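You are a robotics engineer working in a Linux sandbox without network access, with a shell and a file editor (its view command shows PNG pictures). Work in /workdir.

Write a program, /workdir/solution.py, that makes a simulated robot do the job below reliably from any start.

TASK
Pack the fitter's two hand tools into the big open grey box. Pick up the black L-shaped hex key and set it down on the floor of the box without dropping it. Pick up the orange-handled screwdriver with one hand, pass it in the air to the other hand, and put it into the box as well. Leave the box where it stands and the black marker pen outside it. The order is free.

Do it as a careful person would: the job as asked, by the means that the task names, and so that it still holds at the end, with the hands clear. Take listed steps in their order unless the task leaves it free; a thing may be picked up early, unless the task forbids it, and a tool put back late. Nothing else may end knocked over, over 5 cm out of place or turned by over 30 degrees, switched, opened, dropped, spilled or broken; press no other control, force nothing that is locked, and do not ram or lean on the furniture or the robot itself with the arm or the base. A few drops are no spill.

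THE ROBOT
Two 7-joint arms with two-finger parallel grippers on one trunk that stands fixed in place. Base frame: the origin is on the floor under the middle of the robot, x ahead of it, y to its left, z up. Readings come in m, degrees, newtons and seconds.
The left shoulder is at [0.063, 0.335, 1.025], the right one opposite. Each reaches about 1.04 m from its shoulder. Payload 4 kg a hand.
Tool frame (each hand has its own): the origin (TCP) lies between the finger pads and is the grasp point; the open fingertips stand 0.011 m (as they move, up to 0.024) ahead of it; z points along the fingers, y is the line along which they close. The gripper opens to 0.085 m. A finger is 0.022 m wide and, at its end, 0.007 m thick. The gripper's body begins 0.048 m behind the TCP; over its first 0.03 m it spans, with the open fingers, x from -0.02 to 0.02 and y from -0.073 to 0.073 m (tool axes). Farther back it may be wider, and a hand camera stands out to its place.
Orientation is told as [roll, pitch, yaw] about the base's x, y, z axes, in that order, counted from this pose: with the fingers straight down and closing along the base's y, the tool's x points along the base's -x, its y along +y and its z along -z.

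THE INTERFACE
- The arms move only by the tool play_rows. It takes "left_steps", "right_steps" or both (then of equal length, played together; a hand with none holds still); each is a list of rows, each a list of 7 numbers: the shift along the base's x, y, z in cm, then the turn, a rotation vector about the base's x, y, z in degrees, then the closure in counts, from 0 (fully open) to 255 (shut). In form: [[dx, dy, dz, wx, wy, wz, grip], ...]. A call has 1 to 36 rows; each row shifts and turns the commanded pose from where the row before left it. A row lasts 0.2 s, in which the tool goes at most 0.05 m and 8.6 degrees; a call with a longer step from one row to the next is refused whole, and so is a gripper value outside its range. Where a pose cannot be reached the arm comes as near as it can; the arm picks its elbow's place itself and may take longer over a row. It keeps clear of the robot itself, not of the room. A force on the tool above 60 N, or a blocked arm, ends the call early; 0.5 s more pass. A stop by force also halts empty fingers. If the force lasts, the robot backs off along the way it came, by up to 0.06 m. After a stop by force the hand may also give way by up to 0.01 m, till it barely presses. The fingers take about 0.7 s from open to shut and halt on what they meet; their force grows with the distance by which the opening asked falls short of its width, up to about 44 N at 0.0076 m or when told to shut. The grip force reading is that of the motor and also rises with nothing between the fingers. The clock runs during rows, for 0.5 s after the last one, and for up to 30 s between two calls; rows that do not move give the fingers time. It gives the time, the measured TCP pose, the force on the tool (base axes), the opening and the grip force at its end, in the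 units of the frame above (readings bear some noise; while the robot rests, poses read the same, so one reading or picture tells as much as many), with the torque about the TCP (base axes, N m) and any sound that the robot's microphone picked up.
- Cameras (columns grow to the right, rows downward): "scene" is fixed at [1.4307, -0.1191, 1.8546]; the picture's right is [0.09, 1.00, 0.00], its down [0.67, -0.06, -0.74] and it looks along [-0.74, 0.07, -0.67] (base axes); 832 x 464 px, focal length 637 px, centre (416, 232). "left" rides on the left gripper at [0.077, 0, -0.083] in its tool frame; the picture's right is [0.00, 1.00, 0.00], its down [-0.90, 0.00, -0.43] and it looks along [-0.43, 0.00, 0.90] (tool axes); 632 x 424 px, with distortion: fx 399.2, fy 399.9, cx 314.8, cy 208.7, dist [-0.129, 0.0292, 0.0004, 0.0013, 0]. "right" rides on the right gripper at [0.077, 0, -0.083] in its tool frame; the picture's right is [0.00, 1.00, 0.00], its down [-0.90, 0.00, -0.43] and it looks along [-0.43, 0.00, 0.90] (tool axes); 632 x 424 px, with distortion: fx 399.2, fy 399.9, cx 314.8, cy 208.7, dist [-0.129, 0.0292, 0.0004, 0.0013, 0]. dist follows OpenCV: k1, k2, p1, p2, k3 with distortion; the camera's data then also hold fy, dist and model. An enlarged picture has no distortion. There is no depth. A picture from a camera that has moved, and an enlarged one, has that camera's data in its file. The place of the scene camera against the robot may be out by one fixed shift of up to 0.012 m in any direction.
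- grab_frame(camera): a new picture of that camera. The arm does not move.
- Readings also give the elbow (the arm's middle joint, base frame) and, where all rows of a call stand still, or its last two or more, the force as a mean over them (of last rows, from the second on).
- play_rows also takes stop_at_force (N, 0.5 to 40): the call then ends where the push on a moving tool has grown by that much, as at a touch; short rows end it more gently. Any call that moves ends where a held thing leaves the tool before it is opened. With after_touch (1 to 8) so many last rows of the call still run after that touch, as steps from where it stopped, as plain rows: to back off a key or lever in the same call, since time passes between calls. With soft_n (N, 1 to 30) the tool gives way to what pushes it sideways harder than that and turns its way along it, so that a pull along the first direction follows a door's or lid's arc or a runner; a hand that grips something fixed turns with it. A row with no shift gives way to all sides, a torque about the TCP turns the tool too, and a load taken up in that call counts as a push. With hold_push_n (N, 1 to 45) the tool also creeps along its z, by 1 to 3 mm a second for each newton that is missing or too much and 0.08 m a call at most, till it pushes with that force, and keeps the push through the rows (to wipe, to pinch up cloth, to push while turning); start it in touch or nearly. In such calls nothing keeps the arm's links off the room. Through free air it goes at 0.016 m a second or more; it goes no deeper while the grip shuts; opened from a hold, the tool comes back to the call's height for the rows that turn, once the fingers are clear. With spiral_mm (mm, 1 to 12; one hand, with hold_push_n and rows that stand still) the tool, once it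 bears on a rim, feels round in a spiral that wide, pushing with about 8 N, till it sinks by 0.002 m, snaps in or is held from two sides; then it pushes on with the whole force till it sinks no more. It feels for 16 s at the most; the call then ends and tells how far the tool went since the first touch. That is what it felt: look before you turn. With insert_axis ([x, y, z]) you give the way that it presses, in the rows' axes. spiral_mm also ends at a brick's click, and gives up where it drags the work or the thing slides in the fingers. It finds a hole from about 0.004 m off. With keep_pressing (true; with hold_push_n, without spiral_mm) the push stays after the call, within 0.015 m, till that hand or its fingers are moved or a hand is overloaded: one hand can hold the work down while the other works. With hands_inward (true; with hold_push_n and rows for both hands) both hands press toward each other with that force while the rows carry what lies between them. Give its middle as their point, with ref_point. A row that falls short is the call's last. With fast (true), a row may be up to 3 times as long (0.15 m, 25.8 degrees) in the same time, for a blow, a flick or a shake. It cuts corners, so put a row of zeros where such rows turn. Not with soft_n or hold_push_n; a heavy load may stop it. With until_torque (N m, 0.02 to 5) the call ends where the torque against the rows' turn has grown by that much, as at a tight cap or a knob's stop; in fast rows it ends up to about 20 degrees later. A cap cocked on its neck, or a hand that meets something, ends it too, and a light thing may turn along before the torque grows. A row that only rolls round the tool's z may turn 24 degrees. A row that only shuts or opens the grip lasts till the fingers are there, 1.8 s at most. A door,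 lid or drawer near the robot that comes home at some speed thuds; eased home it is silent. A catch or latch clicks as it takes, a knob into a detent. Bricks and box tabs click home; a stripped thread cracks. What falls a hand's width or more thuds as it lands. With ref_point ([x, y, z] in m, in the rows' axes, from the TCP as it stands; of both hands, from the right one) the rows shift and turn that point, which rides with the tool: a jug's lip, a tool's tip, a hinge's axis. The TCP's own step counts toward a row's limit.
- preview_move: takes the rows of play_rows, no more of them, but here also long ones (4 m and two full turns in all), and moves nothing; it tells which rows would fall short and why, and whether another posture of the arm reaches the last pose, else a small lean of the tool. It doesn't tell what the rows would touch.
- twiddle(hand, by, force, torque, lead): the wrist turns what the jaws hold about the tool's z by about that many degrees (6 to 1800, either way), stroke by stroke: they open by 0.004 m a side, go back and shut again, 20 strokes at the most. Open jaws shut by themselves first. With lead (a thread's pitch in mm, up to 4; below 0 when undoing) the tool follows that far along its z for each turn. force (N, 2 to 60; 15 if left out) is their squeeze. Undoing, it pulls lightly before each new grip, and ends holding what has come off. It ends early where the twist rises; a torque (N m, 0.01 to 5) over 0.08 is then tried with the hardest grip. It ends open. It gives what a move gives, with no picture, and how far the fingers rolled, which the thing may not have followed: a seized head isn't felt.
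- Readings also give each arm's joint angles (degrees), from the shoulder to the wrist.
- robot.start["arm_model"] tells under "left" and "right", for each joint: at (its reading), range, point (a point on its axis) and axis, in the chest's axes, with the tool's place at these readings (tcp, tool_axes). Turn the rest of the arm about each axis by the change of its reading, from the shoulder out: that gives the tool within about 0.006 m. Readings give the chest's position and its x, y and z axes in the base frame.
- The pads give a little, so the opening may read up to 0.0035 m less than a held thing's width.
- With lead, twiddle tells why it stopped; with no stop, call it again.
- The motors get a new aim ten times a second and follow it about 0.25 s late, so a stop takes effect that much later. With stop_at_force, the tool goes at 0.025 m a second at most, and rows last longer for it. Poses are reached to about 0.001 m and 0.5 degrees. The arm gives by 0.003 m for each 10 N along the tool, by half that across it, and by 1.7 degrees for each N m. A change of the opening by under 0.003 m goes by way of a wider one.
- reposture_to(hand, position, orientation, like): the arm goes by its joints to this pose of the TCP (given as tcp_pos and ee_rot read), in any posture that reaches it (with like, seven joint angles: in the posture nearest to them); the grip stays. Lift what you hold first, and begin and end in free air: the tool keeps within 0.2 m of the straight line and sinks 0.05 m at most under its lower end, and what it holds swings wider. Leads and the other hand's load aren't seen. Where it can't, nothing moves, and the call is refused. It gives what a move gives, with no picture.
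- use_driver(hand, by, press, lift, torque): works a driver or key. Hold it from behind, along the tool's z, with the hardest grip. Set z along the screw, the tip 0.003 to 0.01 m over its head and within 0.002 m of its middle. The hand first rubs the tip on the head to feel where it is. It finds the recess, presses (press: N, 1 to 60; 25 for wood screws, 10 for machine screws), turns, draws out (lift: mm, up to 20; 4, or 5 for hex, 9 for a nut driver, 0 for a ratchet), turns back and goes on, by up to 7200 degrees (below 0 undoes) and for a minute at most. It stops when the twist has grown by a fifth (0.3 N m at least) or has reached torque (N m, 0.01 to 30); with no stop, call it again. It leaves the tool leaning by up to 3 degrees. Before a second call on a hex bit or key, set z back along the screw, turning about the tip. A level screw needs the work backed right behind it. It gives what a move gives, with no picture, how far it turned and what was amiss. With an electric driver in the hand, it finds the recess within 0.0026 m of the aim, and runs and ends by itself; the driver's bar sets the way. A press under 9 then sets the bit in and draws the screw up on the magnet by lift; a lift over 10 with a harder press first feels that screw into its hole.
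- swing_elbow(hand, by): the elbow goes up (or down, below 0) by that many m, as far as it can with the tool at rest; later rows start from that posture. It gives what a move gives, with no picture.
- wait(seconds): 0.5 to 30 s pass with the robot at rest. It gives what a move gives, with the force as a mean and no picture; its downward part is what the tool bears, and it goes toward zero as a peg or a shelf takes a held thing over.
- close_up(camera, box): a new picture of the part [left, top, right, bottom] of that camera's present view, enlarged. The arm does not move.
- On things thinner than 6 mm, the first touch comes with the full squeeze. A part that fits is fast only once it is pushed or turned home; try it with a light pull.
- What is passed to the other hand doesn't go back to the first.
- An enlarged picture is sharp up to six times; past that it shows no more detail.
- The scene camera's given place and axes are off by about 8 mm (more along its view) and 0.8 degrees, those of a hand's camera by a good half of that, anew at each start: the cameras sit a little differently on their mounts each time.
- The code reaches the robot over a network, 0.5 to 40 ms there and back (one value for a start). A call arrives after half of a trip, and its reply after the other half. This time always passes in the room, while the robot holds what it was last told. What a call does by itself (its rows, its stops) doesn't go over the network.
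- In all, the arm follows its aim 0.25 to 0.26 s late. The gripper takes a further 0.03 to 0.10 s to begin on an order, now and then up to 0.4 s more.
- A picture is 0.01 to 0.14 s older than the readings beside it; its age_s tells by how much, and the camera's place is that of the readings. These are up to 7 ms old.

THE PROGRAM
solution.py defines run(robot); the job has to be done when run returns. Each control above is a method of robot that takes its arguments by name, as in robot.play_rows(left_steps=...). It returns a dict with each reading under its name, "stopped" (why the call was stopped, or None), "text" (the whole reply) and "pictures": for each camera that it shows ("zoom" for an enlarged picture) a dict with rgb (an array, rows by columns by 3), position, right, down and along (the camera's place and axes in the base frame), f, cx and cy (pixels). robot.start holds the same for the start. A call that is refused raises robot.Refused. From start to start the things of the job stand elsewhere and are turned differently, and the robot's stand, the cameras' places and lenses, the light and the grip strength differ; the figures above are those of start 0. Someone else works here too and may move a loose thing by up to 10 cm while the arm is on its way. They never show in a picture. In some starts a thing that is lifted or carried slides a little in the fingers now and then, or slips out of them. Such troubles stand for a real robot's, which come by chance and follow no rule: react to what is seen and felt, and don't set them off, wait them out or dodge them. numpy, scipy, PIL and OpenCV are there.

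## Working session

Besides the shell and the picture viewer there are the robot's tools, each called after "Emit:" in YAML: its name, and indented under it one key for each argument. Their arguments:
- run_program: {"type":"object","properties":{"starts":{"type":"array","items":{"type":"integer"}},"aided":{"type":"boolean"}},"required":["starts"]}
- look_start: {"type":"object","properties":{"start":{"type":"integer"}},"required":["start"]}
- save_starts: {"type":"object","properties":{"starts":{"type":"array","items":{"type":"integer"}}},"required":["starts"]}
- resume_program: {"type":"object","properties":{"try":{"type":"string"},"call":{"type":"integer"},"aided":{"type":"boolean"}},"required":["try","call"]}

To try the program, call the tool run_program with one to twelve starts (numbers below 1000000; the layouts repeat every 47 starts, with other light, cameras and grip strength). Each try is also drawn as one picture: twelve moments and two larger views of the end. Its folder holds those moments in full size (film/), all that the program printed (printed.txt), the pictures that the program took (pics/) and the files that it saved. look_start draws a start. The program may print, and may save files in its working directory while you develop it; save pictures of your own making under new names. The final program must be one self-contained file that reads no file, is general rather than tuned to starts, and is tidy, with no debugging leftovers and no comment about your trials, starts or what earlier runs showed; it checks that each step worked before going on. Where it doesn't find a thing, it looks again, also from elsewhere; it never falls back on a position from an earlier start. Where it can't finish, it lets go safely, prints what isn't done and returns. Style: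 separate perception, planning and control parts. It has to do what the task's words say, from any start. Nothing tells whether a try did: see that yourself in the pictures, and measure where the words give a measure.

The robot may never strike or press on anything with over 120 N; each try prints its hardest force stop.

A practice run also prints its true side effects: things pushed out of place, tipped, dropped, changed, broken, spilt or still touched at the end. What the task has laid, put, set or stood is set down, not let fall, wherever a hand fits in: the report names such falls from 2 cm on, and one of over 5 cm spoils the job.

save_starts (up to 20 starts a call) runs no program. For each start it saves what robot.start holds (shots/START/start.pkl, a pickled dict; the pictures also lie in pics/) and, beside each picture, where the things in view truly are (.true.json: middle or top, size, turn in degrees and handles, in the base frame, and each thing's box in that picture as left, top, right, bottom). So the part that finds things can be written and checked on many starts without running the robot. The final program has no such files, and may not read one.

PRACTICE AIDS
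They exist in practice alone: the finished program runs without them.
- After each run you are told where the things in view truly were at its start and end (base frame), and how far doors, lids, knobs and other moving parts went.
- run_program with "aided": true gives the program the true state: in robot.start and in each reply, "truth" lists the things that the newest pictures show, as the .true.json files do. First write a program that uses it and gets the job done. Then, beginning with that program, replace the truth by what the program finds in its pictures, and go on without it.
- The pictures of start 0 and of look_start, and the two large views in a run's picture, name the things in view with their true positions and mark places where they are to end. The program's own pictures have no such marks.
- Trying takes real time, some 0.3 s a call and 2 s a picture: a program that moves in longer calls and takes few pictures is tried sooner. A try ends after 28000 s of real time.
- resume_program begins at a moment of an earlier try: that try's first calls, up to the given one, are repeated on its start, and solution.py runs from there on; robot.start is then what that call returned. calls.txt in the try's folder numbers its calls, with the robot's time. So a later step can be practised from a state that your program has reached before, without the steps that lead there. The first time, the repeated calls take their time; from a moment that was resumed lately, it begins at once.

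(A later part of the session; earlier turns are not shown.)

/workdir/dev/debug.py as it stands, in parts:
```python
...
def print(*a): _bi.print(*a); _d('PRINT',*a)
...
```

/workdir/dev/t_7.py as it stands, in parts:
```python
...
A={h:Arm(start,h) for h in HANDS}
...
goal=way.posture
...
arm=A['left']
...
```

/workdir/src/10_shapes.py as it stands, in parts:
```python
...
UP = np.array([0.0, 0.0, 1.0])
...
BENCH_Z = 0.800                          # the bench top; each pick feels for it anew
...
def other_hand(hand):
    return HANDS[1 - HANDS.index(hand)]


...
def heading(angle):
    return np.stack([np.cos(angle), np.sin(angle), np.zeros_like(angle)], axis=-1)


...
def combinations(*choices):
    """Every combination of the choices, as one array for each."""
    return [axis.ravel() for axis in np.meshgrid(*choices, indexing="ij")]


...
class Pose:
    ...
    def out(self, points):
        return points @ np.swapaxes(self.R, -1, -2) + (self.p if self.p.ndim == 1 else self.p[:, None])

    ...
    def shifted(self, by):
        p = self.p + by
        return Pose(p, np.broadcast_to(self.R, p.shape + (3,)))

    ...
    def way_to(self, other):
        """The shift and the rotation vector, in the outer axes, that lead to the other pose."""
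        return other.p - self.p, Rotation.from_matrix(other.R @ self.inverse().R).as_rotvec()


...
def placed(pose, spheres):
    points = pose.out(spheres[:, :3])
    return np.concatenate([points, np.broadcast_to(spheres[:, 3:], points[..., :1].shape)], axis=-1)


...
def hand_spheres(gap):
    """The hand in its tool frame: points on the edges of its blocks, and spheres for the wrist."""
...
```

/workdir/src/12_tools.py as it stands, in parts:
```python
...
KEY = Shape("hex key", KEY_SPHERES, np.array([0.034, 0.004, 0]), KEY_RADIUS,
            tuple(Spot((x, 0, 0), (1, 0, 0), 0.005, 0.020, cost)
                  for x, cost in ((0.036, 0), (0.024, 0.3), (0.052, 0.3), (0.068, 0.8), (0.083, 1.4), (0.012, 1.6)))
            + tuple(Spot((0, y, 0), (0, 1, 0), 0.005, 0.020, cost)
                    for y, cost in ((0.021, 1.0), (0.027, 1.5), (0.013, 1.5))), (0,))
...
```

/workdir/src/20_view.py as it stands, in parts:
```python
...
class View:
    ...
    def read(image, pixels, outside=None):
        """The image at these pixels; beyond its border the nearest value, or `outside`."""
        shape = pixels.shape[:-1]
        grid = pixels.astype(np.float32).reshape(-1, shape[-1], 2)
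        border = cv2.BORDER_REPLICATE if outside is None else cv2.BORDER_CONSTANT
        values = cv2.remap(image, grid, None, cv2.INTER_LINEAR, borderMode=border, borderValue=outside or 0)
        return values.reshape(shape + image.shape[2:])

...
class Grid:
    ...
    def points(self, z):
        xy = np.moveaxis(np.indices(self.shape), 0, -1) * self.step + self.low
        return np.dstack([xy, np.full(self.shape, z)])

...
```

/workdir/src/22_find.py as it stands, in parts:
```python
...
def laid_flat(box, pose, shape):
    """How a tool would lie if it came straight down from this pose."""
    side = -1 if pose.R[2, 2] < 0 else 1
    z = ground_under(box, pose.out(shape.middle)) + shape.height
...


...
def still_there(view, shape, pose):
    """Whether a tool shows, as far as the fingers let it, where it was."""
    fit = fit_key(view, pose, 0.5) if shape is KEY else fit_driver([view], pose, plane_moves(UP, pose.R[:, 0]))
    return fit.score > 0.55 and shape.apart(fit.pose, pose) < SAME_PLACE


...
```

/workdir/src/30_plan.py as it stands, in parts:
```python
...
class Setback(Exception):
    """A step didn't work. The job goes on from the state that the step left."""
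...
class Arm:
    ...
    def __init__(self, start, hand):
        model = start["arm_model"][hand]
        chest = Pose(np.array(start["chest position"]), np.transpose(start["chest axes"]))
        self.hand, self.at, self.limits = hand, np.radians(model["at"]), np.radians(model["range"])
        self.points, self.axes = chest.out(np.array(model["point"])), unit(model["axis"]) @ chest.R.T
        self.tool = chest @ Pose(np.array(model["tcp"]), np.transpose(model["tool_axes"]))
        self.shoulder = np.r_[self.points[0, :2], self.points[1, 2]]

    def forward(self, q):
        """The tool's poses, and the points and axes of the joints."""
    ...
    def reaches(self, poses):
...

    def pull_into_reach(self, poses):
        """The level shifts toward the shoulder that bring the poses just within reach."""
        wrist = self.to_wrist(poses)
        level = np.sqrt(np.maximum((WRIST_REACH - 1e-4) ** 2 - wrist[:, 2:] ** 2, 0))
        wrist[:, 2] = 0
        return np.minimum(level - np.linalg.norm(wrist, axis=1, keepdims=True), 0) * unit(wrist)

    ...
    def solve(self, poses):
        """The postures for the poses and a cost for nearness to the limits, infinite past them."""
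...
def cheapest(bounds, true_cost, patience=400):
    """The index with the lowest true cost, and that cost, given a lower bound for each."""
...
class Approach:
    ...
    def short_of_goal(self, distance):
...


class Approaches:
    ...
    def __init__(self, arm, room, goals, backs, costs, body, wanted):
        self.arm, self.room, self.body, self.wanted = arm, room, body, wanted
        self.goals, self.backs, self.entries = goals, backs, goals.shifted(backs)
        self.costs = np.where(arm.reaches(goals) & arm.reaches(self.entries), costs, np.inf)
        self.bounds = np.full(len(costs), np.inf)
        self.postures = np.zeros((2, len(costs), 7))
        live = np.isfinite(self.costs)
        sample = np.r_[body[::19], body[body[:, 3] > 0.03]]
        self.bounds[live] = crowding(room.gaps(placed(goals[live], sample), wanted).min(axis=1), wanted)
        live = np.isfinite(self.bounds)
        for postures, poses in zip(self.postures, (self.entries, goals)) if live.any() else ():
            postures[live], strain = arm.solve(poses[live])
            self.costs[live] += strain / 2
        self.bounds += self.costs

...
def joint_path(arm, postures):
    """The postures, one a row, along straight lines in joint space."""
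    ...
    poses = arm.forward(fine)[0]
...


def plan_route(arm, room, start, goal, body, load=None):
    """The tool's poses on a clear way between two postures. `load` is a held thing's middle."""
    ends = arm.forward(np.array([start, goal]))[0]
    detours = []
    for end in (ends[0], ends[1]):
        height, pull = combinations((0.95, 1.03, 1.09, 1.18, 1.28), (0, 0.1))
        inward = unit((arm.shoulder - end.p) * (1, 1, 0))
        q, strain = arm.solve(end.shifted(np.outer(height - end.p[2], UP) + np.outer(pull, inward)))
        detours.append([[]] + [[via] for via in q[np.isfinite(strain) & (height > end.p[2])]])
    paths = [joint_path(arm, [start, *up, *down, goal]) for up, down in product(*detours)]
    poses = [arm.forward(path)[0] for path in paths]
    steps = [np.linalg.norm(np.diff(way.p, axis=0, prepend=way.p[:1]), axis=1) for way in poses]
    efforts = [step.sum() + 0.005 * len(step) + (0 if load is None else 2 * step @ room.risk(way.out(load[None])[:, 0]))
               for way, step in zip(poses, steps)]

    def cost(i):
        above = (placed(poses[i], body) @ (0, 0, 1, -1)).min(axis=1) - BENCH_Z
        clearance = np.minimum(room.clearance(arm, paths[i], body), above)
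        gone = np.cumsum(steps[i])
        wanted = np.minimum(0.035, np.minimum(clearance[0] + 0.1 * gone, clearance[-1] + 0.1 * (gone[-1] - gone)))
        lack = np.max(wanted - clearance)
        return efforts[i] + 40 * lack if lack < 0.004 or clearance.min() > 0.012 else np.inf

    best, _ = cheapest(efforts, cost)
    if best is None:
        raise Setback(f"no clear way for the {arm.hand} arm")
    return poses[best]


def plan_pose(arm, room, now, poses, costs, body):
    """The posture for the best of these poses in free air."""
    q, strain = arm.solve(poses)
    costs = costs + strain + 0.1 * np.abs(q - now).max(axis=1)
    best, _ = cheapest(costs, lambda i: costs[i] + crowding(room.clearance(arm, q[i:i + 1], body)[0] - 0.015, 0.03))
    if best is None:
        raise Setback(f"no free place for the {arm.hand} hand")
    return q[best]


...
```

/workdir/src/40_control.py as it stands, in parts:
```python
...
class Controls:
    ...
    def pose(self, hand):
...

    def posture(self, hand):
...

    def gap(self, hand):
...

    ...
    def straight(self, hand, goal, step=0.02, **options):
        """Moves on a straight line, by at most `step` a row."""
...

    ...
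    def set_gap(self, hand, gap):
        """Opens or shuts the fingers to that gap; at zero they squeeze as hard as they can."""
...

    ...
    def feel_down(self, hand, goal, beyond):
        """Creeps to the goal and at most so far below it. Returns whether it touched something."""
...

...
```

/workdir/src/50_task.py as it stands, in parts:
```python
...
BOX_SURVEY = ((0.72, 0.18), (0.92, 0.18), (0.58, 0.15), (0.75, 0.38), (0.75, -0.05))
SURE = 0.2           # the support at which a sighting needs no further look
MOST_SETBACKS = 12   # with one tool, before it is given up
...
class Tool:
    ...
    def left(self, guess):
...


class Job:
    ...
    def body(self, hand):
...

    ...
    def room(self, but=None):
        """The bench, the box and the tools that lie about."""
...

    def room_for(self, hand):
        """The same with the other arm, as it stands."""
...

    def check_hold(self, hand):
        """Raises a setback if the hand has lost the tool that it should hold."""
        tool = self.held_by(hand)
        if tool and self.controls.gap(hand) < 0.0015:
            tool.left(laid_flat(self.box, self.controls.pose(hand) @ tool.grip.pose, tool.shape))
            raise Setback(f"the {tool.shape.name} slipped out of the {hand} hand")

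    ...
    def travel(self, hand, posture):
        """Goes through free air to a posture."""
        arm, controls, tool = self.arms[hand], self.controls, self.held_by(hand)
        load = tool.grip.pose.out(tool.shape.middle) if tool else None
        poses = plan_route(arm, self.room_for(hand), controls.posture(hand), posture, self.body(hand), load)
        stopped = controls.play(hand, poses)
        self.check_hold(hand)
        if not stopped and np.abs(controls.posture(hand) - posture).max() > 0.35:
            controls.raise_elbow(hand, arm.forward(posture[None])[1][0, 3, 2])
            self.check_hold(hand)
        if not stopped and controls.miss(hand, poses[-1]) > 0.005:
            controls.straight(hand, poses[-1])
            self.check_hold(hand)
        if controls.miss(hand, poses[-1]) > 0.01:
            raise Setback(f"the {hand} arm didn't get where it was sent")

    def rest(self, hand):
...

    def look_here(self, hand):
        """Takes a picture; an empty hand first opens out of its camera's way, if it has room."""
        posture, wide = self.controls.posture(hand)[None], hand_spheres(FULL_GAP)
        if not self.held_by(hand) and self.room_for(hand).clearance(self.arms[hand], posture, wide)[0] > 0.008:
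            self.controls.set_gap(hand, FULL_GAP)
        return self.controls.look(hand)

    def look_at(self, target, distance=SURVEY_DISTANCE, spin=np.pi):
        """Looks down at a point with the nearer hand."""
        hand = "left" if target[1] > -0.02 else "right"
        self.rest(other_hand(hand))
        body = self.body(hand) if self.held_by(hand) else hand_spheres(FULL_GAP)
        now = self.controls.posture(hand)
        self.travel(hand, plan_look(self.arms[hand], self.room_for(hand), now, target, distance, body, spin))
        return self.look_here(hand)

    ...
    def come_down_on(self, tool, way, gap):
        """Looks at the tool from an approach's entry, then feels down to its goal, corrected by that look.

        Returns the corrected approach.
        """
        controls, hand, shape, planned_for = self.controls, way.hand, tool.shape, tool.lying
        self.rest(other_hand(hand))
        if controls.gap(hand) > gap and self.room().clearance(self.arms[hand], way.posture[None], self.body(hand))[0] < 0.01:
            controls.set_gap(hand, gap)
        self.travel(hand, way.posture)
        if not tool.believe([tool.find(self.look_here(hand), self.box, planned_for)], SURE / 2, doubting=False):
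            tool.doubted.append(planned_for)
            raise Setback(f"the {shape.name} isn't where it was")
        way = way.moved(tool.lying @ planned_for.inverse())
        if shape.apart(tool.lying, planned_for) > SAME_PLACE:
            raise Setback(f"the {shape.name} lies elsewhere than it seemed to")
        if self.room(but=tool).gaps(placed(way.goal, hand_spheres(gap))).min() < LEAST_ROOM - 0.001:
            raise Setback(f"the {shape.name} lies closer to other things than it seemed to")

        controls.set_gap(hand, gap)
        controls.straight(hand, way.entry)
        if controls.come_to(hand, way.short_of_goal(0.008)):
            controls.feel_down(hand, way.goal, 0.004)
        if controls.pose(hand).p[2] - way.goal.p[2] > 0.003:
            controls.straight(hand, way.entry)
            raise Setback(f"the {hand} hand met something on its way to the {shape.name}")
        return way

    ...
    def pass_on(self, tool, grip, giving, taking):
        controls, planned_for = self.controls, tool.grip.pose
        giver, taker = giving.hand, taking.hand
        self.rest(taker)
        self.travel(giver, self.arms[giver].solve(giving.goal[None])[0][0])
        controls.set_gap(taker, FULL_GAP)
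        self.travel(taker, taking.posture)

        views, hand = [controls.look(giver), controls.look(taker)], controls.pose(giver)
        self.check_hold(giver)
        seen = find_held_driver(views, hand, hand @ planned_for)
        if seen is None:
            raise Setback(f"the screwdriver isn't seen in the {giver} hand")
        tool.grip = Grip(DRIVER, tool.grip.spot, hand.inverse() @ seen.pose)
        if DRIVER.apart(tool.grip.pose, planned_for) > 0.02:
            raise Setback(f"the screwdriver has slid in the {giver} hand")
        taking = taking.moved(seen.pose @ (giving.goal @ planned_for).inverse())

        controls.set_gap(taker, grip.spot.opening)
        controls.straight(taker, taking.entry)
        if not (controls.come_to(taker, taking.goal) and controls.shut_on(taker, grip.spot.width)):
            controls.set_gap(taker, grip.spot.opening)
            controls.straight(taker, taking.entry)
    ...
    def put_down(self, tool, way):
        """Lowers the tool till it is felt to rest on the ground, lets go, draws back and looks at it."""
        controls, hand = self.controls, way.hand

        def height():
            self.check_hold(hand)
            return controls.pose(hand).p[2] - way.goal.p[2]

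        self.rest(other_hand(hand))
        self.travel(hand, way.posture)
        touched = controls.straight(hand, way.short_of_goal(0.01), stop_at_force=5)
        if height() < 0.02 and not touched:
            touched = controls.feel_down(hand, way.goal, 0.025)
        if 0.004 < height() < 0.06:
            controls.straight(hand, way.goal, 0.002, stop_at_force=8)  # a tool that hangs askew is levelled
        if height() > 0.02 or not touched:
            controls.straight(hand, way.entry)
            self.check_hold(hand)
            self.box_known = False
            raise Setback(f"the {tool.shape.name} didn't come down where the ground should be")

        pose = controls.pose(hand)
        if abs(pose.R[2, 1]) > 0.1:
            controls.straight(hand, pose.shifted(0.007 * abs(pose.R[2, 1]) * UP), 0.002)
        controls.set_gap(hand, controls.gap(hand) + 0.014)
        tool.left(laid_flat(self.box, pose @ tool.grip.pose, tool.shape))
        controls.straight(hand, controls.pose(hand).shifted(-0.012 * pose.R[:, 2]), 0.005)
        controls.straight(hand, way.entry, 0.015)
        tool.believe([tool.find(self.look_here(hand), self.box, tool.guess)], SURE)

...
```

```bash
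cd /workdir; for s in 2 5 6 8 9 10; do grep -A8 "put_down" runs/011_start$s/dbg.txt | grep -E "way|f5|f3|f8" | cut -c1-150; done
```

```text
   #35 t111.5 play l n12 f5 p[0.8085 0.1821 0.8414] gap 0.0064 F[0.2, -0.7, -0.5] q[ 21  58  26  59 -33  45  23] 
   #36 t114.8 play l n32 f3 p[0.8081 0.18   0.8307] gap 0.0064 F[0.1, 0.9, 0.7] q[ 21  59  25  59 -33  44  23] stopped in row 14 (left hand): TOUCH; 
   #65 t217.2 play l n12 f5 p[0.7622 0.2388 0.8421] gap 0.0294 F[-0.8, 0.2, -0.4] q[ 22  57  27  58 -17  56  15] 
   #66 t220.3 play l n31 f3 p[0.7616 0.2382 0.8323] gap 0.0294 F[0.1, -0.3, 0.6] q[ 22  58  27  58 -17  54  15] stopped in row 13 (left hand): TOUCH; 
   #35 t103.2 play l n12 f5 p[0.7965 0.2622 0.8386] gap 0.0059 F[-0.6, -0.7, -0.1] q[ 13  54  15  65 -15  38   3] 
   #36 t106.0 play l n30 f3 p[0.7944 0.2643 0.8305] gap 0.0059 F[-0.5, -0.1, 0.0] q[ 13  54  14  66 -15  37   4] stopped in row 12 (left hand): TOUCH;
   #66 t198.5 play l n12 f5 p[0.69   0.2846 0.8368] gap 0.0292 F[-0.4, -0.2, -0.1] q[ 12  55  20  59 -17  68  -9] 
   #67 t201.2 play l n30 f3 p[0.6906 0.2849 0.8294] gap 0.0292 F[0.8, 0.3, -0.2] q[ 12  56  19  60 -17  67  -9] stopped in row 11 (left hand): TOUCH; 
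   #32 t92.2 play r n13 f5 p[0.69   0.1488 0.8388] gap 0.0058 F[0.5, 0.4, 0.0] q[ 28  64 -15  43   4  52  26] 
   #33 t95.0 play r n30 f3 p[0.6915 0.1484 0.8308] gap 0.0058 F[-0.5, 1.0, 1.2] q[ 28  65 -15  43   4  51  26] stopped in row 11 (right hand): TOUCH;
   #61 t168.1 play l n12 f5 p[0.6587 0.2441 0.8375] gap 0.0295 F[-1.1, 0.5, -0.4] q[ 16  51  16  67 -14  64 106] 
   #62 t170.9 play l n31 f3 p[0.6591 0.244  0.8286] gap 0.0295 F[-0.1, 0.1, 0.2] q[ 16  52  16  67 -14  63 106] stopped in row 12 (left hand): TOUCH; 
   #46 t152.4 play l n13 f5 p[0.9301 0.1525 0.8402] gap 0.0063 F[-0.4, 0.2, -0.6] q[  11   78   30   16  -46   58 -148] 
   #47 t155.4 play l n32 f3 p[0.9316 0.1506 0.8302] gap 0.0063 F[-0.3, -0.1, 1.0] q[  10   79   29   15  -46   58 -148] stopped in row 12 (left hand):
   #78 t249.6 play l n13 f5 p[0.8571 0.1234 0.8422] gap 0.0292 F[-0.1, 0.2, -0.8] q[ 11  68   4  33 -18  56  10] 
   #79 t252.6 play l n31 f3 p[0.8557 0.1214 0.8329] gap 0.0292 F[0.3, 0.1, 0.9] q[ 11  68   4  34 -18  55  10] stopped in row 12 (left hand): TOUCH; 
   #81 t206.5 play r n12 f5 p[0.7484 0.0607 0.8443] gap 0.0061 F[-0.1, 0.7, -0.1] q[ 26  65 -12  38  12  58  -4] 
   #82 t209.7 play r n32 f3 p[0.7502 0.0602 0.8335] gap 0.0053 F[-0.1, 0.1, 0.3] q[ 26  66 -12  38  12  57  -4] stopped in row 14 (right hand): TOUCH;
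   #110 t289.6 play l n12 f5 p[0.7789 0.1426 0.84  ] gap 0.0291 F[-0.3, -0.5, -1.4] q[ 26  65  38  42 -37  69  15] 
   #111 t292.3 play l n32 f3 p[0.7799 0.1429 0.831 ] gap 0.0291 F[-0.2, -0.2, -0.1] q[ 26  66  38  43 -38  68  15] stopped in row 11 (left hand): TOUC
   #33 t104.9 play l n13 f5 p[0.7794 0.1368 0.8391] gap 0.0059 F[-0.6, -0.9, 0.4] q[  3  61 -12  49 -10  55  58] 
   #34 t108.0 play l n30 f3 p[0.7804 0.136  0.8305] gap 0.0059 F[0.4, -0.2, 0.3] q[  3  62 -12  50 -10  54  58] stopped in row 13 (left hand): TOUCH; 
   #66 t217.1 play l n12 f5 p[0.7868 0.2349 0.8436] gap 0.0295 F[0.1, 0.4, -0.9] q[ 10  58  12  53 -17  55  63] 
   #67 t220.3 play l n32 f3 p[0.788  0.2358 0.8323] gap 0.0295 F[0.0, -0.5, 0.8] q[ 10  59  11  53 -17  54  64] stopped in row 14 (left hand): TOUCH; 
```

```bash
cd /workdir; grep -l "left the tool\|slipped" runs/*/dbg.txt runs/*/printed.txt; grep -h "left the tool" runs/*/dbg.txt | cut -c1-200; ls runs | tr '\n' ' '; cat build.sh
```

```text
runs/009_start2/dbg.txt
runs/011_start4/dbg.txt
runs/011_start4/printed.txt
 #21 t39.6 play r n6 f p[ 0.5655 -0.1616  0.8309] gap 0.0001 F[0.4, 0.1, 0.3] q[ 47  52  53  87 -44  64 -90] stopped in row 5 (right hand): the held thing left the tool; the commanded pose is now the 
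 #32 t52.8 play r n6 f p[ 0.566  -0.1624  0.8305] gap 0.0 F[0.1, 0.4, 0.1] q[ 47  52  53  87 -44  64 -90] stopped in row 4 (right hand): the held thing left the tool; the commanded pose is now the mea
 #43 t65.8 play r n6 f p[ 0.5674 -0.161   0.8311] gap 0.0002 F[-0.2, -0.1, -0.7] q[ 46  51  52  86 -43  64 -92] stopped in row 4 (right hand): the held thing left the tool; the commanded pose is now t
 #75 t105.6 play r n6 f p[ 0.5698 -0.1625  0.8334] gap 0.0 F[-0.7, -0.4, -0.4] q[ 30  44  39 100 -64  56 -63] stopped in row 4 (right hand): the held thing left the tool; the commanded pose is now the
 #96 t133.7 play r n6 f p[ 0.5618 -0.1554  0.8349] gap 0.0 F[1.1, -0.9, 1.7] q[  52   63   55   67  -26   81 -112] stopped in row 5 (right hand): the held thing left the tool; the commanded pose is no
 #128 t174.9 play r n6 f p[ 0.5645 -0.1601  0.8346] gap 0.0002 F[0.2, -0.4, -0.6] q[ 36  44  40  94 -48  55 -82] stopped in row 5 (right hand): the held thing left the tool; the commanded pose is now 
   #34 t102.9 play r n26 f p[0.564  0.027  0.8488] gap 0.0 F[0.6, 0.9, 2.6] q[ 44  52  19  63 -17  67 -55] stopped in row 4 (right hand): the held thing left the tool; the commanded pose is now the me
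002_start0 003_start0 004_start0 004_start1 004_start2 004_start3 004_start4 004_start5 004_start6 004_start7 004_start8 004_start9 005_start10 005_start11 005_start12 005_start13 005_start14 005_start15 005_start16 005_start17 005_start18 005_start19 006_start0 007_start0 008_start14 008_start15 008_start16 009_start2 010_start1 010_start14 010_start16 010_start3 011_start10 011_start2 011_start4 011_start5 011_start6 011_start7 011_start8 011_start9 #!/bin/bash
cd /workdir
python - "$@" <<'P'
import glob,sys,re
parts=[open(f).read().strip('\n') for f in sorted(glob.glob('src/*.py'))]
s='\n\n\n'.join(parts)+'\n'
s=re.sub(r'\n{4,}','\n\n\n',s)
for extra in sys.argv[1:]: s+=open(extra).read()
compile(s,'solution.py','exec'); open('solution.py','w').write(s)
P
```

```bash
cd /workdir; python - <<'E'
import re
def sub(f,a,b,n=1):
    s=open(f).read(); assert s.count(a)>=1,(f,a); 
    if n==1: assert s.count(a)==1,(f,a,s.count(a))
    open(f,'w').write(s.replace(a,b))
P='src/30_plan.py'
sub(P,'''        self.shoulder = np.r_[self.points[0, :2], self.points[1, 2]]
''','''        self.shoulder = np.r_[self.points[0, :2], self.points[1, 2]]
        self.tried = []  # goals that the hand was sent to; a second try had better differ from them
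''')
sub(P,'''    def pull_into_reach(self, poses):''','''    def sameness(self, poses):
        """A cost for each pose, for being like the goals that were tried before."""
        ways = (poses.way_to(goal) for goal in self.tried)
        return sum(np.exp(-np.linalg.norm(shift, axis=1) / 0.03 - np.linalg.norm(rotvec, axis=1) / 0.6)
                   for shift, rotvec in ways)

    def pull_into_reach(self, poses):''')
sub(P,"self.costs = np.where(arm.reaches(goals) & arm.reaches(self.entries), costs, np.inf)","self.costs = np.where(arm.reaches(goals) & arm.reaches(self.entries), costs + arm.sameness(goals), np.inf)")
s=open(P).read()
a=s.index('def plan_route'); b=s.index('def plan_pose')
s=s[:a]+'''def tightness(arm, room, path, body, ends=(0, -1)):
    """A cost for how much closer a path passes to things than it has to, given the room at its ends."""
    poses = arm.forward(path)[0]
    above = (placed(poses, body) @ (0, 0, 1, -1)).min(axis=1) - BENCH_Z
    clearance = np.minimum(room.clearance(arm, path, body), above)
    gone = np.cumsum(np.linalg.norm(np.diff(poses.p, axis=0, prepend=poses.p[:1]), axis=1))
    wanted = np.min([clearance[end] + 0.1 * np.abs(gone - gone[end]) for end in ends], axis=0)
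    lack = np.max(np.minimum(wanted, 0.035) - clearance)
    return 40 * lack if lack < 0.004 or clearance.min() > 0.012 else np.inf


def ways_up(arm, room, posture, body):
    """For each of some heights, the posture up there that is reached best from the given one."""
    end, vias = arm.forward(posture[None])[0][0], []
    inward = np.arctan2(*(arm.shoulder - end.p)[1::-1])
    aside, side = combinations((0.04, 0.1), np.radians(np.arange(0, 360, 45)))
    aside, side = np.r_[0, aside], np.r_[0, side]
    for height in (0.95, 1.03, 1.09, 1.18, 1.28):
        if height > end.p[2]:
            q, strain = arm.solve(end.shifted((height - end.p[2]) * UP + aside[:, None] * heading(inward + side)))
            costs = 2 * aside + 0.3 * strain
            best, _ = cheapest(costs, lambda i: costs[i] + tightness(arm, room, np.linspace(posture, q[i], 12), body, (0,)))
            vias += [] if best is None else [q[best]]
    return vias


def plan_route(arm, room, start, goal, body, load=None):
    """The tool's poses on a clear way between two postures. `load` is a held thing's middle."""
    detours = [[[]] + [[via] for via in ways_up(arm, room, end, body)] for end in (start, goal)]
    paths = [joint_path(arm, [start, *up, *down, goal]) for up, down in product(*detours)]
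    ways, efforts = [arm.forward(path)[0] for path in paths], []
    for way in ways:
        risk = 0 if load is None else room.risk(way.out(load[None])[1:, 0])
        efforts.append(np.sum(np.linalg.norm(np.diff(way.p, axis=0), axis=1) * (1 + 2 * risk) + 0.005))
    best, _ = cheapest(efforts, lambda i: efforts[i] + tightness(arm, room, paths[i], body))
    if best is None:
        raise Setback(f"no clear way for the {arm.hand} arm")
    return ways[best]


'''+s[b:]
open(P,'w').write(s)

T='src/50_task.py'
sub(T,'''            tool.left(laid_flat(self.box, self.controls.pose(hand) @ tool.grip.pose, tool.shape))
            raise''','''            self.controls.set_gap(hand, NARROW_GAP)
            tool.left(laid_flat(self.box, self.controls.pose(hand) @ tool.grip.pose, tool.shape))
            raise''')
sub(T,'''        load = tool.grip.pose.out(tool.shape.middle) if tool else None
        poses = plan_route(arm, self.room_for(hand), controls.posture(hand), posture, self.body(hand), load)
''','''        room, now = self.room_for(hand), controls.posture(hand)
        if not tool and room.clearance(arm, np.array([now, posture]), self.body(hand)).min() < 0.025:
            controls.set_gap(hand, NARROW_GAP)
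        load = tool.grip.pose.out(tool.shape.middle) if tool else None
        poses = plan_route(arm, room, now, posture, self.body(hand), load)
''')
sub(T,'''        if controls.gap(hand) > gap and self.room().clearance(self.arms[hand], way.posture[None], self.body(hand))[0] < 0.01:
            controls.set_gap(hand, gap)
        self.travel(hand, way.posture)
''','''        self.go_to_entry(way)
''')
sub(T,'''        self.rest(other_hand(hand))
        self.go_to_entry(way)
''','''        self.go_to_entry(way)
''')
sub(T,'''    def look_here(self, hand):''','''    def go_to_entry(self, way):
        self.arms[way.hand].tried.append(way.goal)
        self.rest(other_hand(way.hand))
        self.travel(way.hand, way.posture)

    def look_here(self, hand):''')
sub(T,'''        self.rest(taker)
        self.travel(giver, self''','''        self.arms[giver].tried.append(giving.goal)
        self.rest(taker)
        self.travel(giver, self''')
sub(T,"planned_for) > 0.02:","planned_for) > 0.03:")
s=open(T).read()
a=s.index("        def height():"); b=s.index("        pose = controls.pose(hand)\n        if abs(pose.R[2, 1])")
s=s[:a]+'''        def height():
            return controls.pose(hand).p[2] - way.goal.p[2]

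        self.go_to_entry(way)
        touched = controls.straight(hand, way.short_of_goal(0.01), stop_at_force=5)
        self.check_hold(hand)
        if height() < 0.02 and not touched:
            touched = controls.feel_down(hand, way.goal, 0.025)
        if 0.006 < height() < 0.06:
            controls.straight(hand, way.goal, 0.002, stop_at_force=8)  # a tool that hangs askew is levelled
        if height() > 0.02 or not touched:
            controls.straight(hand, way.entry)
            self.check_hold(hand)
            self.box_known = False
            raise Setback(f"the {tool.shape.name} didn't come down where the ground should be")

'''+s[b:]
s=s.replace("SURE = 0.2 ","NARROW_GAP = 0.02    # for empty fingers in tight places\nSURE = 0.2 ")
open(T,'w').write(s)
sub('src/22_find.py','''    return fit.score > 0.55 and shape.apart''','''    return fit.score > (0.38 if shape is KEY else 0.55) and shape.apart''')
E
cat >> dev/t_7.py <<'E'
import time
for g in (.085,.02):
    t=time.time(); w=plan_route(A['left'],room,now,goal,hand_spheres(g)); print(len(w.p),time.time()-t)
E
python dev/t_7.py | tail -3; python dev/t_7.py | head -6
```

```text
 0.005 0.008]
28 0.224928617477417
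30 0.25876402854919434
[ 40.016  59.846   0.     31.898  11.256  84.023 110.209] [ 0.635 -0.076  0.924]
0.085 clear at goal [0.008] start [0.106]
28
0.02 clear at goal [0.022] start [0.106]
30
[0.135 0.      inf 0.      inf 0.001   inf   inf   inf   inf] [ 0.01   0.003  0.015  0.039 -0.006  0.098  0.047  0.106  0.101  0.106]
```

```bash
cd /workdir; ./build.sh dev/debug.py
```

```text
(no output)
```

Emit:
run_program:
  starts: [7,0,11,12,13,15,17,18,19]
  aided: true

```text
start 7: the program ran to its end; ended at 203 s after 75 calls; force stops 0; side effects: none; picture: runs/012_start7/film.png
truly, at the start (base frame, m): hex key middle [0.668, -0.075, 0.802], turned -151.0 degrees; grey tote middle [0.61, 0.153, 0.89], turned 7.0 degrees; cross screwdriver middle [0.474, -0.188, 0.815], turned -103.0 degrees
truly, at the end (base frame, m): hex key middle [0.625, 0.154, 0.806], turned -136.0 degrees; grey tote middle [0.61, 0.153, 0.89], turned 7.0 degrees; cross screwdriver middle [0.56, 0.174, 0.817], turned 49.0 degrees
truly, parts that move: red tester probe slides from 0 (shut) to 13 (open) mm: 0 at the start, 0 to 0 on the way, 0 at the end; orange charge button slides from 0 (shut) to 3 (open) mm: -0 at the start, -0 to -0 on the way, -0 at the end; amber charger hood turns from 0 (shut) to 80 (open) degrees: -0 at the start, -0 to -0 on the way, -0 at the end; red charger probe slides from 0 (shut) to 13 (open) mm: 0 at the start, 0 to 0 on the way, 0 at the end; tester contact pin slides from 0 (shut) to 4 (open) mm: -0 at the start, -0 to -0 on the way, -0 at the end; black charge dial turns from 0 (shut) to 90 (open) degrees: 0 at the start, 0 to 0 on the way, 0 at the end; green test button slides from 0 (shut) to 3 (open) mm: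 -0 at the start, -0 to -0 on the way, -0 at the end; charger contact pin slides from 0 (shut) to 4 (open) mm: -0 at the start, -0 to -0 on the way, -0 at the end
The hex key is packed.
The screwdriver is packed.

start 0: the program ran to its end; ended at 214 s after 76 calls; force stops 0; side effects: none; picture: runs/012_start0/film.png
truly, at the start (base frame, m): hex key middle [0.62, -0.122, 0.802], turned 160.0 degrees; grey tote middle [0.631, 0.15, 0.89], turned 0.0 degrees; cross screwdriver middle [0.55, -0.283, 0.815], turned -34.0 degrees
truly, at the end (base frame, m): hex key middle [0.646, 0.16, 0.806], turned -106.0 degrees; grey tote middle [0.631, 0.15, 0.89], turned 0.0 degrees; cross screwdriver middle [0.54, 0.144, 0.817], turned -116.0 degrees; red tester probe middle [0.722, -0.52, 0.856], slid to 0.0 (shut 0.0, open 0.013)
truly, parts that move: red tester probe slides from 0 (shut) to 13 (open) mm: 0 at the start, 0 to 0 on the way, 0 at the end; amber charger hood turns from 0 (shut) to 80 (open) degrees: -0 at the start, -0 to -0 on the way, -0 at the end; red charger probe slides from 0 (shut) to 13 (open) mm: 0 at the start, 0 to 0 on the way, 0 at the end; orange charge button slides from 0 (shut) to 3 (open) mm: -0 at the start, -0 to -0 on the way, -0 at the end; black charge dial turns from 0 (shut) to 90 (open) degrees: 0 at the start, 0 to 0 on the way, 0 at the end; green test button slides from 0 (shut) to 3 (open) mm: -0 at the start, -0 to -0 on the way, -0 at the end; tester contact pin slides from 0 (shut) to 4 (open) mm: -0 at the start, -0 to -0 on the way, -0 at the end; charger contact pin slides from 0 (shut) to 4 (open) mm: -0 at the start, -0 to -0 on the way, -0 at the end
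The hex key is packed.
The screwdriver is packed.

start 11: the program ran to its end; ended at 223 s after 75 calls; force stops 0; side effects: none; picture: runs/012_start11/film.png
truly, at the start (base frame, m): hex key middle [0.601, -0.203, 0.802], turned 171.0 degrees; grey tote middle [0.915, 0.204, 0.89], turned -33.0 degrees; cross screwdriver middle [0.683, -0.39, 0.815], turned 115.0 degrees
truly, at the end (base frame, m): hex key middle [0.884, 0.217, 0.806], turned 180.0 degrees; grey tote middle [0.915, 0.204, 0.89], turned -33.0 degrees; cross screwdriver middle [0.96, 0.161, 0.816], turned -4.0 degrees
truly, parts that move: amber charger hood turns from 0 (shut) to 80 (open) degrees: -0 at the start, -0 to -0 on the way, -0 at the end; red tester probe slides from 0 (shut) to 13 (open) mm: 0 at the start, 0 to 0 on the way, 0 at the end; orange charge button slides from 0 (shut) to 3 (open) mm: -0 at the start, -0 to -0 on the way, -0 at the end; red charger probe slides from 0 (shut) to 13 (open) mm: 0 at the start, 0 to 0 on the way, 0 at the end; black charge dial turns from 0 (shut) to 90 (open) degrees: 0 at the start, 0 to 0 on the way, 0 at the end; tester contact pin slides from 0 (shut) to 4 (open) mm: -0 at the start, -0 to -0 on the way, -0 at the end; green test button slides from 0 (shut) to 3 (open) mm: -0 at the start, -0 to -0 on the way, -0 at the end; charger contact pin slides from 0 (shut) to 4 (open) mm: -0 at the start, -0 to -0 on the way, -0 at the end
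The hex key is packed.
The screwdriver is packed.

start 12: the program ran to its end; ended at 226 s after 82 calls; force stops 0; side effects: none; picture: runs/012_start12/film.png
truly, at the start (base frame, m): hex key middle [0.628, -0.14, 0.802], turned 153.0 degrees; grey tote middle [0.547, 0.149, 0.89], turned -93.0 degrees; cross screwdriver middle [0.486, -0.31, 0.815], turned -83.0 degrees
truly, at the end (base frame, m): hex key middle [0.536, 0.126, 0.806], turned -134.0 degrees; grey tote middle [0.547, 0.149, 0.89], turned -93.0 degrees; cross screwdriver middle [0.528, 0.195, 0.817], turned -132.0 degrees; red tester probe middle [0.722, -0.57, 0.856], slid to 0.0 (shut 0.0, open 0.013)
truly, parts that move: red tester probe slides from 0 (shut) to 13 (open) mm: 0 at the start, 0 to 0 on the way, 0 at the end; orange charge button slides from 0 (shut) to 3 (open) mm: -0 at the start, -0 to -0 on the way, -0 at the end; amber charger hood turns from 0 (shut) to 80 (open) degrees: -0 at the start, -0 to -0 on the way, -0 at the end; red charger probe slides from 0 (shut) to 13 (open) mm: 0 at the start, 0 to 0 on the way, 0 at the end; black charge dial turns from 0 (shut) to 90 (open) degrees: 0 at the start, 0 to 0 on the way, 0 at the end; green test button slides from 0 (shut) to 3 (open) mm: -0 at the start, -0 to -0 on the way, -0 at the end; tester contact pin slides from 0 (shut) to 4 (open) mm: -0 at the start, -0 to -0 on the way, -0 at the end; charger contact pin slides from 0 (shut) to 4 (open) mm: -0 at the start, -0 to -0 on the way, -0 at the end
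Setback: the right hand met something on its way to the screwdriver.
Setback: the screwdriver lies elsewhere than it seemed to.
The hex key is packed.
The screwdriver is packed.

start 13: the program ran to its end; ended at 217 s after 75 calls; force stops 0; side effects: none; picture: runs/012_start13/film.png
truly, at the start (base frame, m): hex key middle [0.668, -0.115, 0.802], turned -60.0 degrees; grey tote middle [0.848, 0.178, 0.89], turned -3.0 degrees; cross screwdriver middle [0.576, -0.423, 0.815], turned 79.0 degrees
truly, at the end (base frame, m): hex key middle [0.801, 0.193, 0.806], turned -60.0 degrees; grey tote middle [0.848, 0.178, 0.89], turned -3.0 degrees; cross screwdriver middle [0.911, 0.226, 0.816], turned 12.0 degrees; red tester probe middle [0.772, -0.52, 0.856], slid to 0.0 (shut 0.0, open 0.013)
truly, parts that move: red tester probe slides from 0 (shut) to 13 (open) mm: 0 at the start, 0 to 0 on the way, 0 at the end; amber charger hood turns from 0 (shut) to 80 (open) degrees: -0 at the start, -0 to -0 on the way, -0 at the end; red charger probe slides from 0 (shut) to 13 (open) mm: 0 at the start, 0 to 0 on the way, 0 at the end; orange charge button slides from 0 (shut) to 3 (open) mm: -0 at the start, -0 to -0 on the way, -0 at the end; black charge dial turns from 0 (shut) to 90 (open) degrees: 0 at the start, 0 to 0 on the way, 0 at the end; tester contact pin slides from 0 (shut) to 4 (open) mm: -0 at the start, -0 to -0 on the way, -0 at the end; green test button slides from 0 (shut) to 3 (open) mm: -0 at the start, -0 to -0 on the way, -0 at the end; charger contact pin slides from 0 (shut) to 4 (open) mm: -0 at the start, -0 to -0 on the way, -0 at the end
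The hex key is packed.
The screwdriver is packed.

start 15: the program ran to its end; ended at 214 s after 75 calls; force stops 0; side effects: none; picture: runs/012_start15/film.png
truly, at the start (base frame, m): hex key middle [0.679, -0.319, 0.802], turned -61.0 degrees; grey tote middle [0.968, 0.081, 0.89], turned 5.0 degrees; cross screwdriver middle [0.578, -0.282, 0.815], turned -97.0 degrees
truly, at the end (base frame, m): hex key middle [0.935, 0.122, 0.806], turned 0.0 degrees; grey tote middle [0.968, 0.081, 0.89], turned 5.0 degrees; cross screwdriver middle [0.988, 0.038, 0.816], turned -18.0 degrees; red tester probe middle [0.772, -0.57, 0.856], slid to 0.0 (shut 0.0, open 0.013)
truly, parts that move: red tester probe slides from 0 (shut) to 13 (open) mm: 0 at the start, 0 to 0 on the way, 0 at the end; amber charger hood turns from 0 (shut) to 80 (open) degrees: -0 at the start, -0 to -0 on the way, -0 at the end; red charger probe slides from 0 (shut) to 13 (open) mm: 0 at the start, 0 to 0 on the way, 0 at the end; orange charge button slides from 0 (shut) to 3 (open) mm: -0 at the start, -0 to -0 on the way, -0 at the end; black charge dial turns from 0 (shut) to 90 (open) degrees: 0 at the start, 0 to 0 on the way, 0 at the end; green test button slides from 0 (shut) to 3 (open) mm: -0 at the start, -0 to -0 on the way, -0 at the end; tester contact pin slides from 0 (shut) to 4 (open) mm: -0 at the start, -0 to -0 on the way, -0 at the end; charger contact pin slides from 0 (shut) to 4 (open) mm: -0 at the start, -0 to -0 on the way, -0 at the end
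The hex key is packed.
The screwdriver is packed.

start 17: the program ran to its end; ended at 224 s after 78 calls; force stops 0; side effects: none; picture: runs/012_start17/film.png
truly, at the start (base frame, m): hex key middle [0.699, 0.014, 0.802], turned 135.0 degrees; grey tote middle [0.854, 0.275, 0.89], turned -8.0 degrees; cross screwdriver middle [0.573, -0.175, 0.815], turned 160.0 degrees
truly, at the end (base frame, m): hex key middle [0.824, 0.278, 0.806], turned -136.0 degrees; grey tote middle [0.854, 0.275, 0.89], turned -8.0 degrees; cross screwdriver middle [0.929, 0.264, 0.817], turned 49.0 degrees; red tester probe middle [0.772, -0.47, 0.856], slid to 0.0 (shut 0.0, open 0.013)
truly, parts that move: red tester probe slides from 0 (shut) to 13 (open) mm: 0 at the start, 0 to 0 on the way, 0 at the end; amber charger hood turns from 0 (shut) to 80 (open) degrees: -0 at the start, -0 to -0 on the way, -0 at the end; red charger probe slides from 0 (shut) to 13 (open) mm: 0 at the start, 0 to 0 on the way, 0 at the end; orange charge button slides from 0 (shut) to 3 (open) mm: -0 at the start, -0 to -0 on the way, -0 at the end; green test button slides from 0 (shut) to 3 (open) mm: -0 at the start, -0 to -0 on the way, -0 at the end; black charge dial turns from 0 (shut) to 90 (open) degrees: 0 at the start, 0 to 0 on the way, 0 at the end; tester contact pin slides from 0 (shut) to 4 (open) mm: -0 at the start, -0 to -0 on the way, -0 at the end; charger contact pin slides from 0 (shut) to 4 (open) mm: -0 at the start, -0 to -0 on the way, -0 at the end
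The hex key is packed.
The screwdriver is packed.

start 18: the program ran to its end; ended at 266 s after 91 calls; force stops 0; side effects: none; picture: runs/012_start18/film.png
truly, at the start (base frame, m): hex key middle [0.575, -0.162, 0.802], turned -175.0 degrees; grey tote middle [0.812, 0.144, 0.89], turned -175.0 degrees; cross screwdriver middle [0.585, -0.48, 0.815], turned 17.0 degrees
truly, at the end (base frame, m): hex key middle [0.754, 0.181, 0.806], turned -13.0 degrees; grey tote middle [0.812, 0.144, 0.89], turned -175.0 degrees; cross screwdriver middle [0.826, 0.088, 0.816], turned -5.0 degrees; red tester probe middle [0.772, -0.52, 0.856], slid to 0.0 (shut 0.0, open 0.013); tester contact pin middle [0.772, -0.412, 0.854], slid to -0.0 (shut 0.0, open 0.004)
truly, parts that move: red tester probe slides from 0 (shut) to 13 (open) mm: 0 at the start, 0 to 0 on the way, 0 at the end; amber charger hood turns from 0 (shut) to 80 (open) degrees: -0 at the start, -0 to -0 on the way, -0 at the end; red charger probe slides from 0 (shut) to 13 (open) mm: 0 at the start, 0 to 0 on the way, 0 at the end; orange charge button slides from 0 (shut) to 3 (open) mm: -0 at the start, -0 to -0 on the way, -0 at the end; black charge dial turns from 0 (shut) to 90 (open) degrees: 0 at the start, 0 to 0 on the way, 0 at the end; tester contact pin slides from 0 (shut) to 4 (open) mm: -0 at the start, -0 to -0 on the way, -0 at the end; green test button slides from 0 (shut) to 3 (open) mm: -0 at the start, -0 to -0 on the way, -0 at the end; charger contact pin slides from 0 (shut) to 4 (open) mm: -0 at the start, -0 to -0 on the way, -0 at the end
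Setback: the hex key isn't between the fingers.
Setback: the hex key isn't where it was.
The hex key is packed.
The screwdriver is packed.

start 19: the program ran to its end; ended at 225 s after 83 calls; force stops 0; side effects: none; picture: runs/012_start19/film.png
truly, at the start (base frame, m): hex key middle [0.597, 0.011, 0.802], turned -29.0 degrees; grey tote middle [0.7, 0.231, 0.89], turned 0.0 degrees; cross screwdriver middle [0.519, -0.292, 0.815], turned -155.0 degrees
truly, at the end (base frame, m): hex key middle [0.68, 0.244, 0.806], turned -60.0 degrees; grey tote middle [0.7, 0.231, 0.89], turned 0.0 degrees; cross screwdriver middle [0.658, 0.188, 0.817], turned -26.0 degrees; red tester probe middle [0.722, -0.52, 0.856], slid to 0.0 (shut 0.0, open 0.013)
truly, parts that move: red tester probe slides from 0 (shut) to 13 (open) mm: 0 at the start, 0 to 0 on the way, 0 at the end; amber charger hood turns from 0 (shut) to 80 (open) degrees: -0 at the start, -0 to -0 on the way, -0 at the end; red charger probe slides from 0 (shut) to 13 (open) mm: 0 at the start, 0 to 0 on the way, 0 at the end; orange charge button slides from 0 (shut) to 3 (open) mm: -0 at the start, -0 to -0 on the way, -0 at the end; black charge dial turns from 0 (shut) to 90 (open) degrees: 0 at the start, 0 to 0 on the way, 0 at the end; green test button slides from 0 (shut) to 3 (open) mm: -0 at the start, -0 to -0 on the way, -0 at the end; tester contact pin slides from 0 (shut) to 4 (open) mm: -0 at the start, -0 to -0 on the way, -0 at the end; charger contact pin slides from 0 (shut) to 4 (open) mm: -0 at the start, -0 to -0 on the way, -0 at the end
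Setback: the left arm didn't get where it was sent.
Setback: the left arm didn't get where it was sent.
The hex key is packed.
The screwdriver is packed.
```

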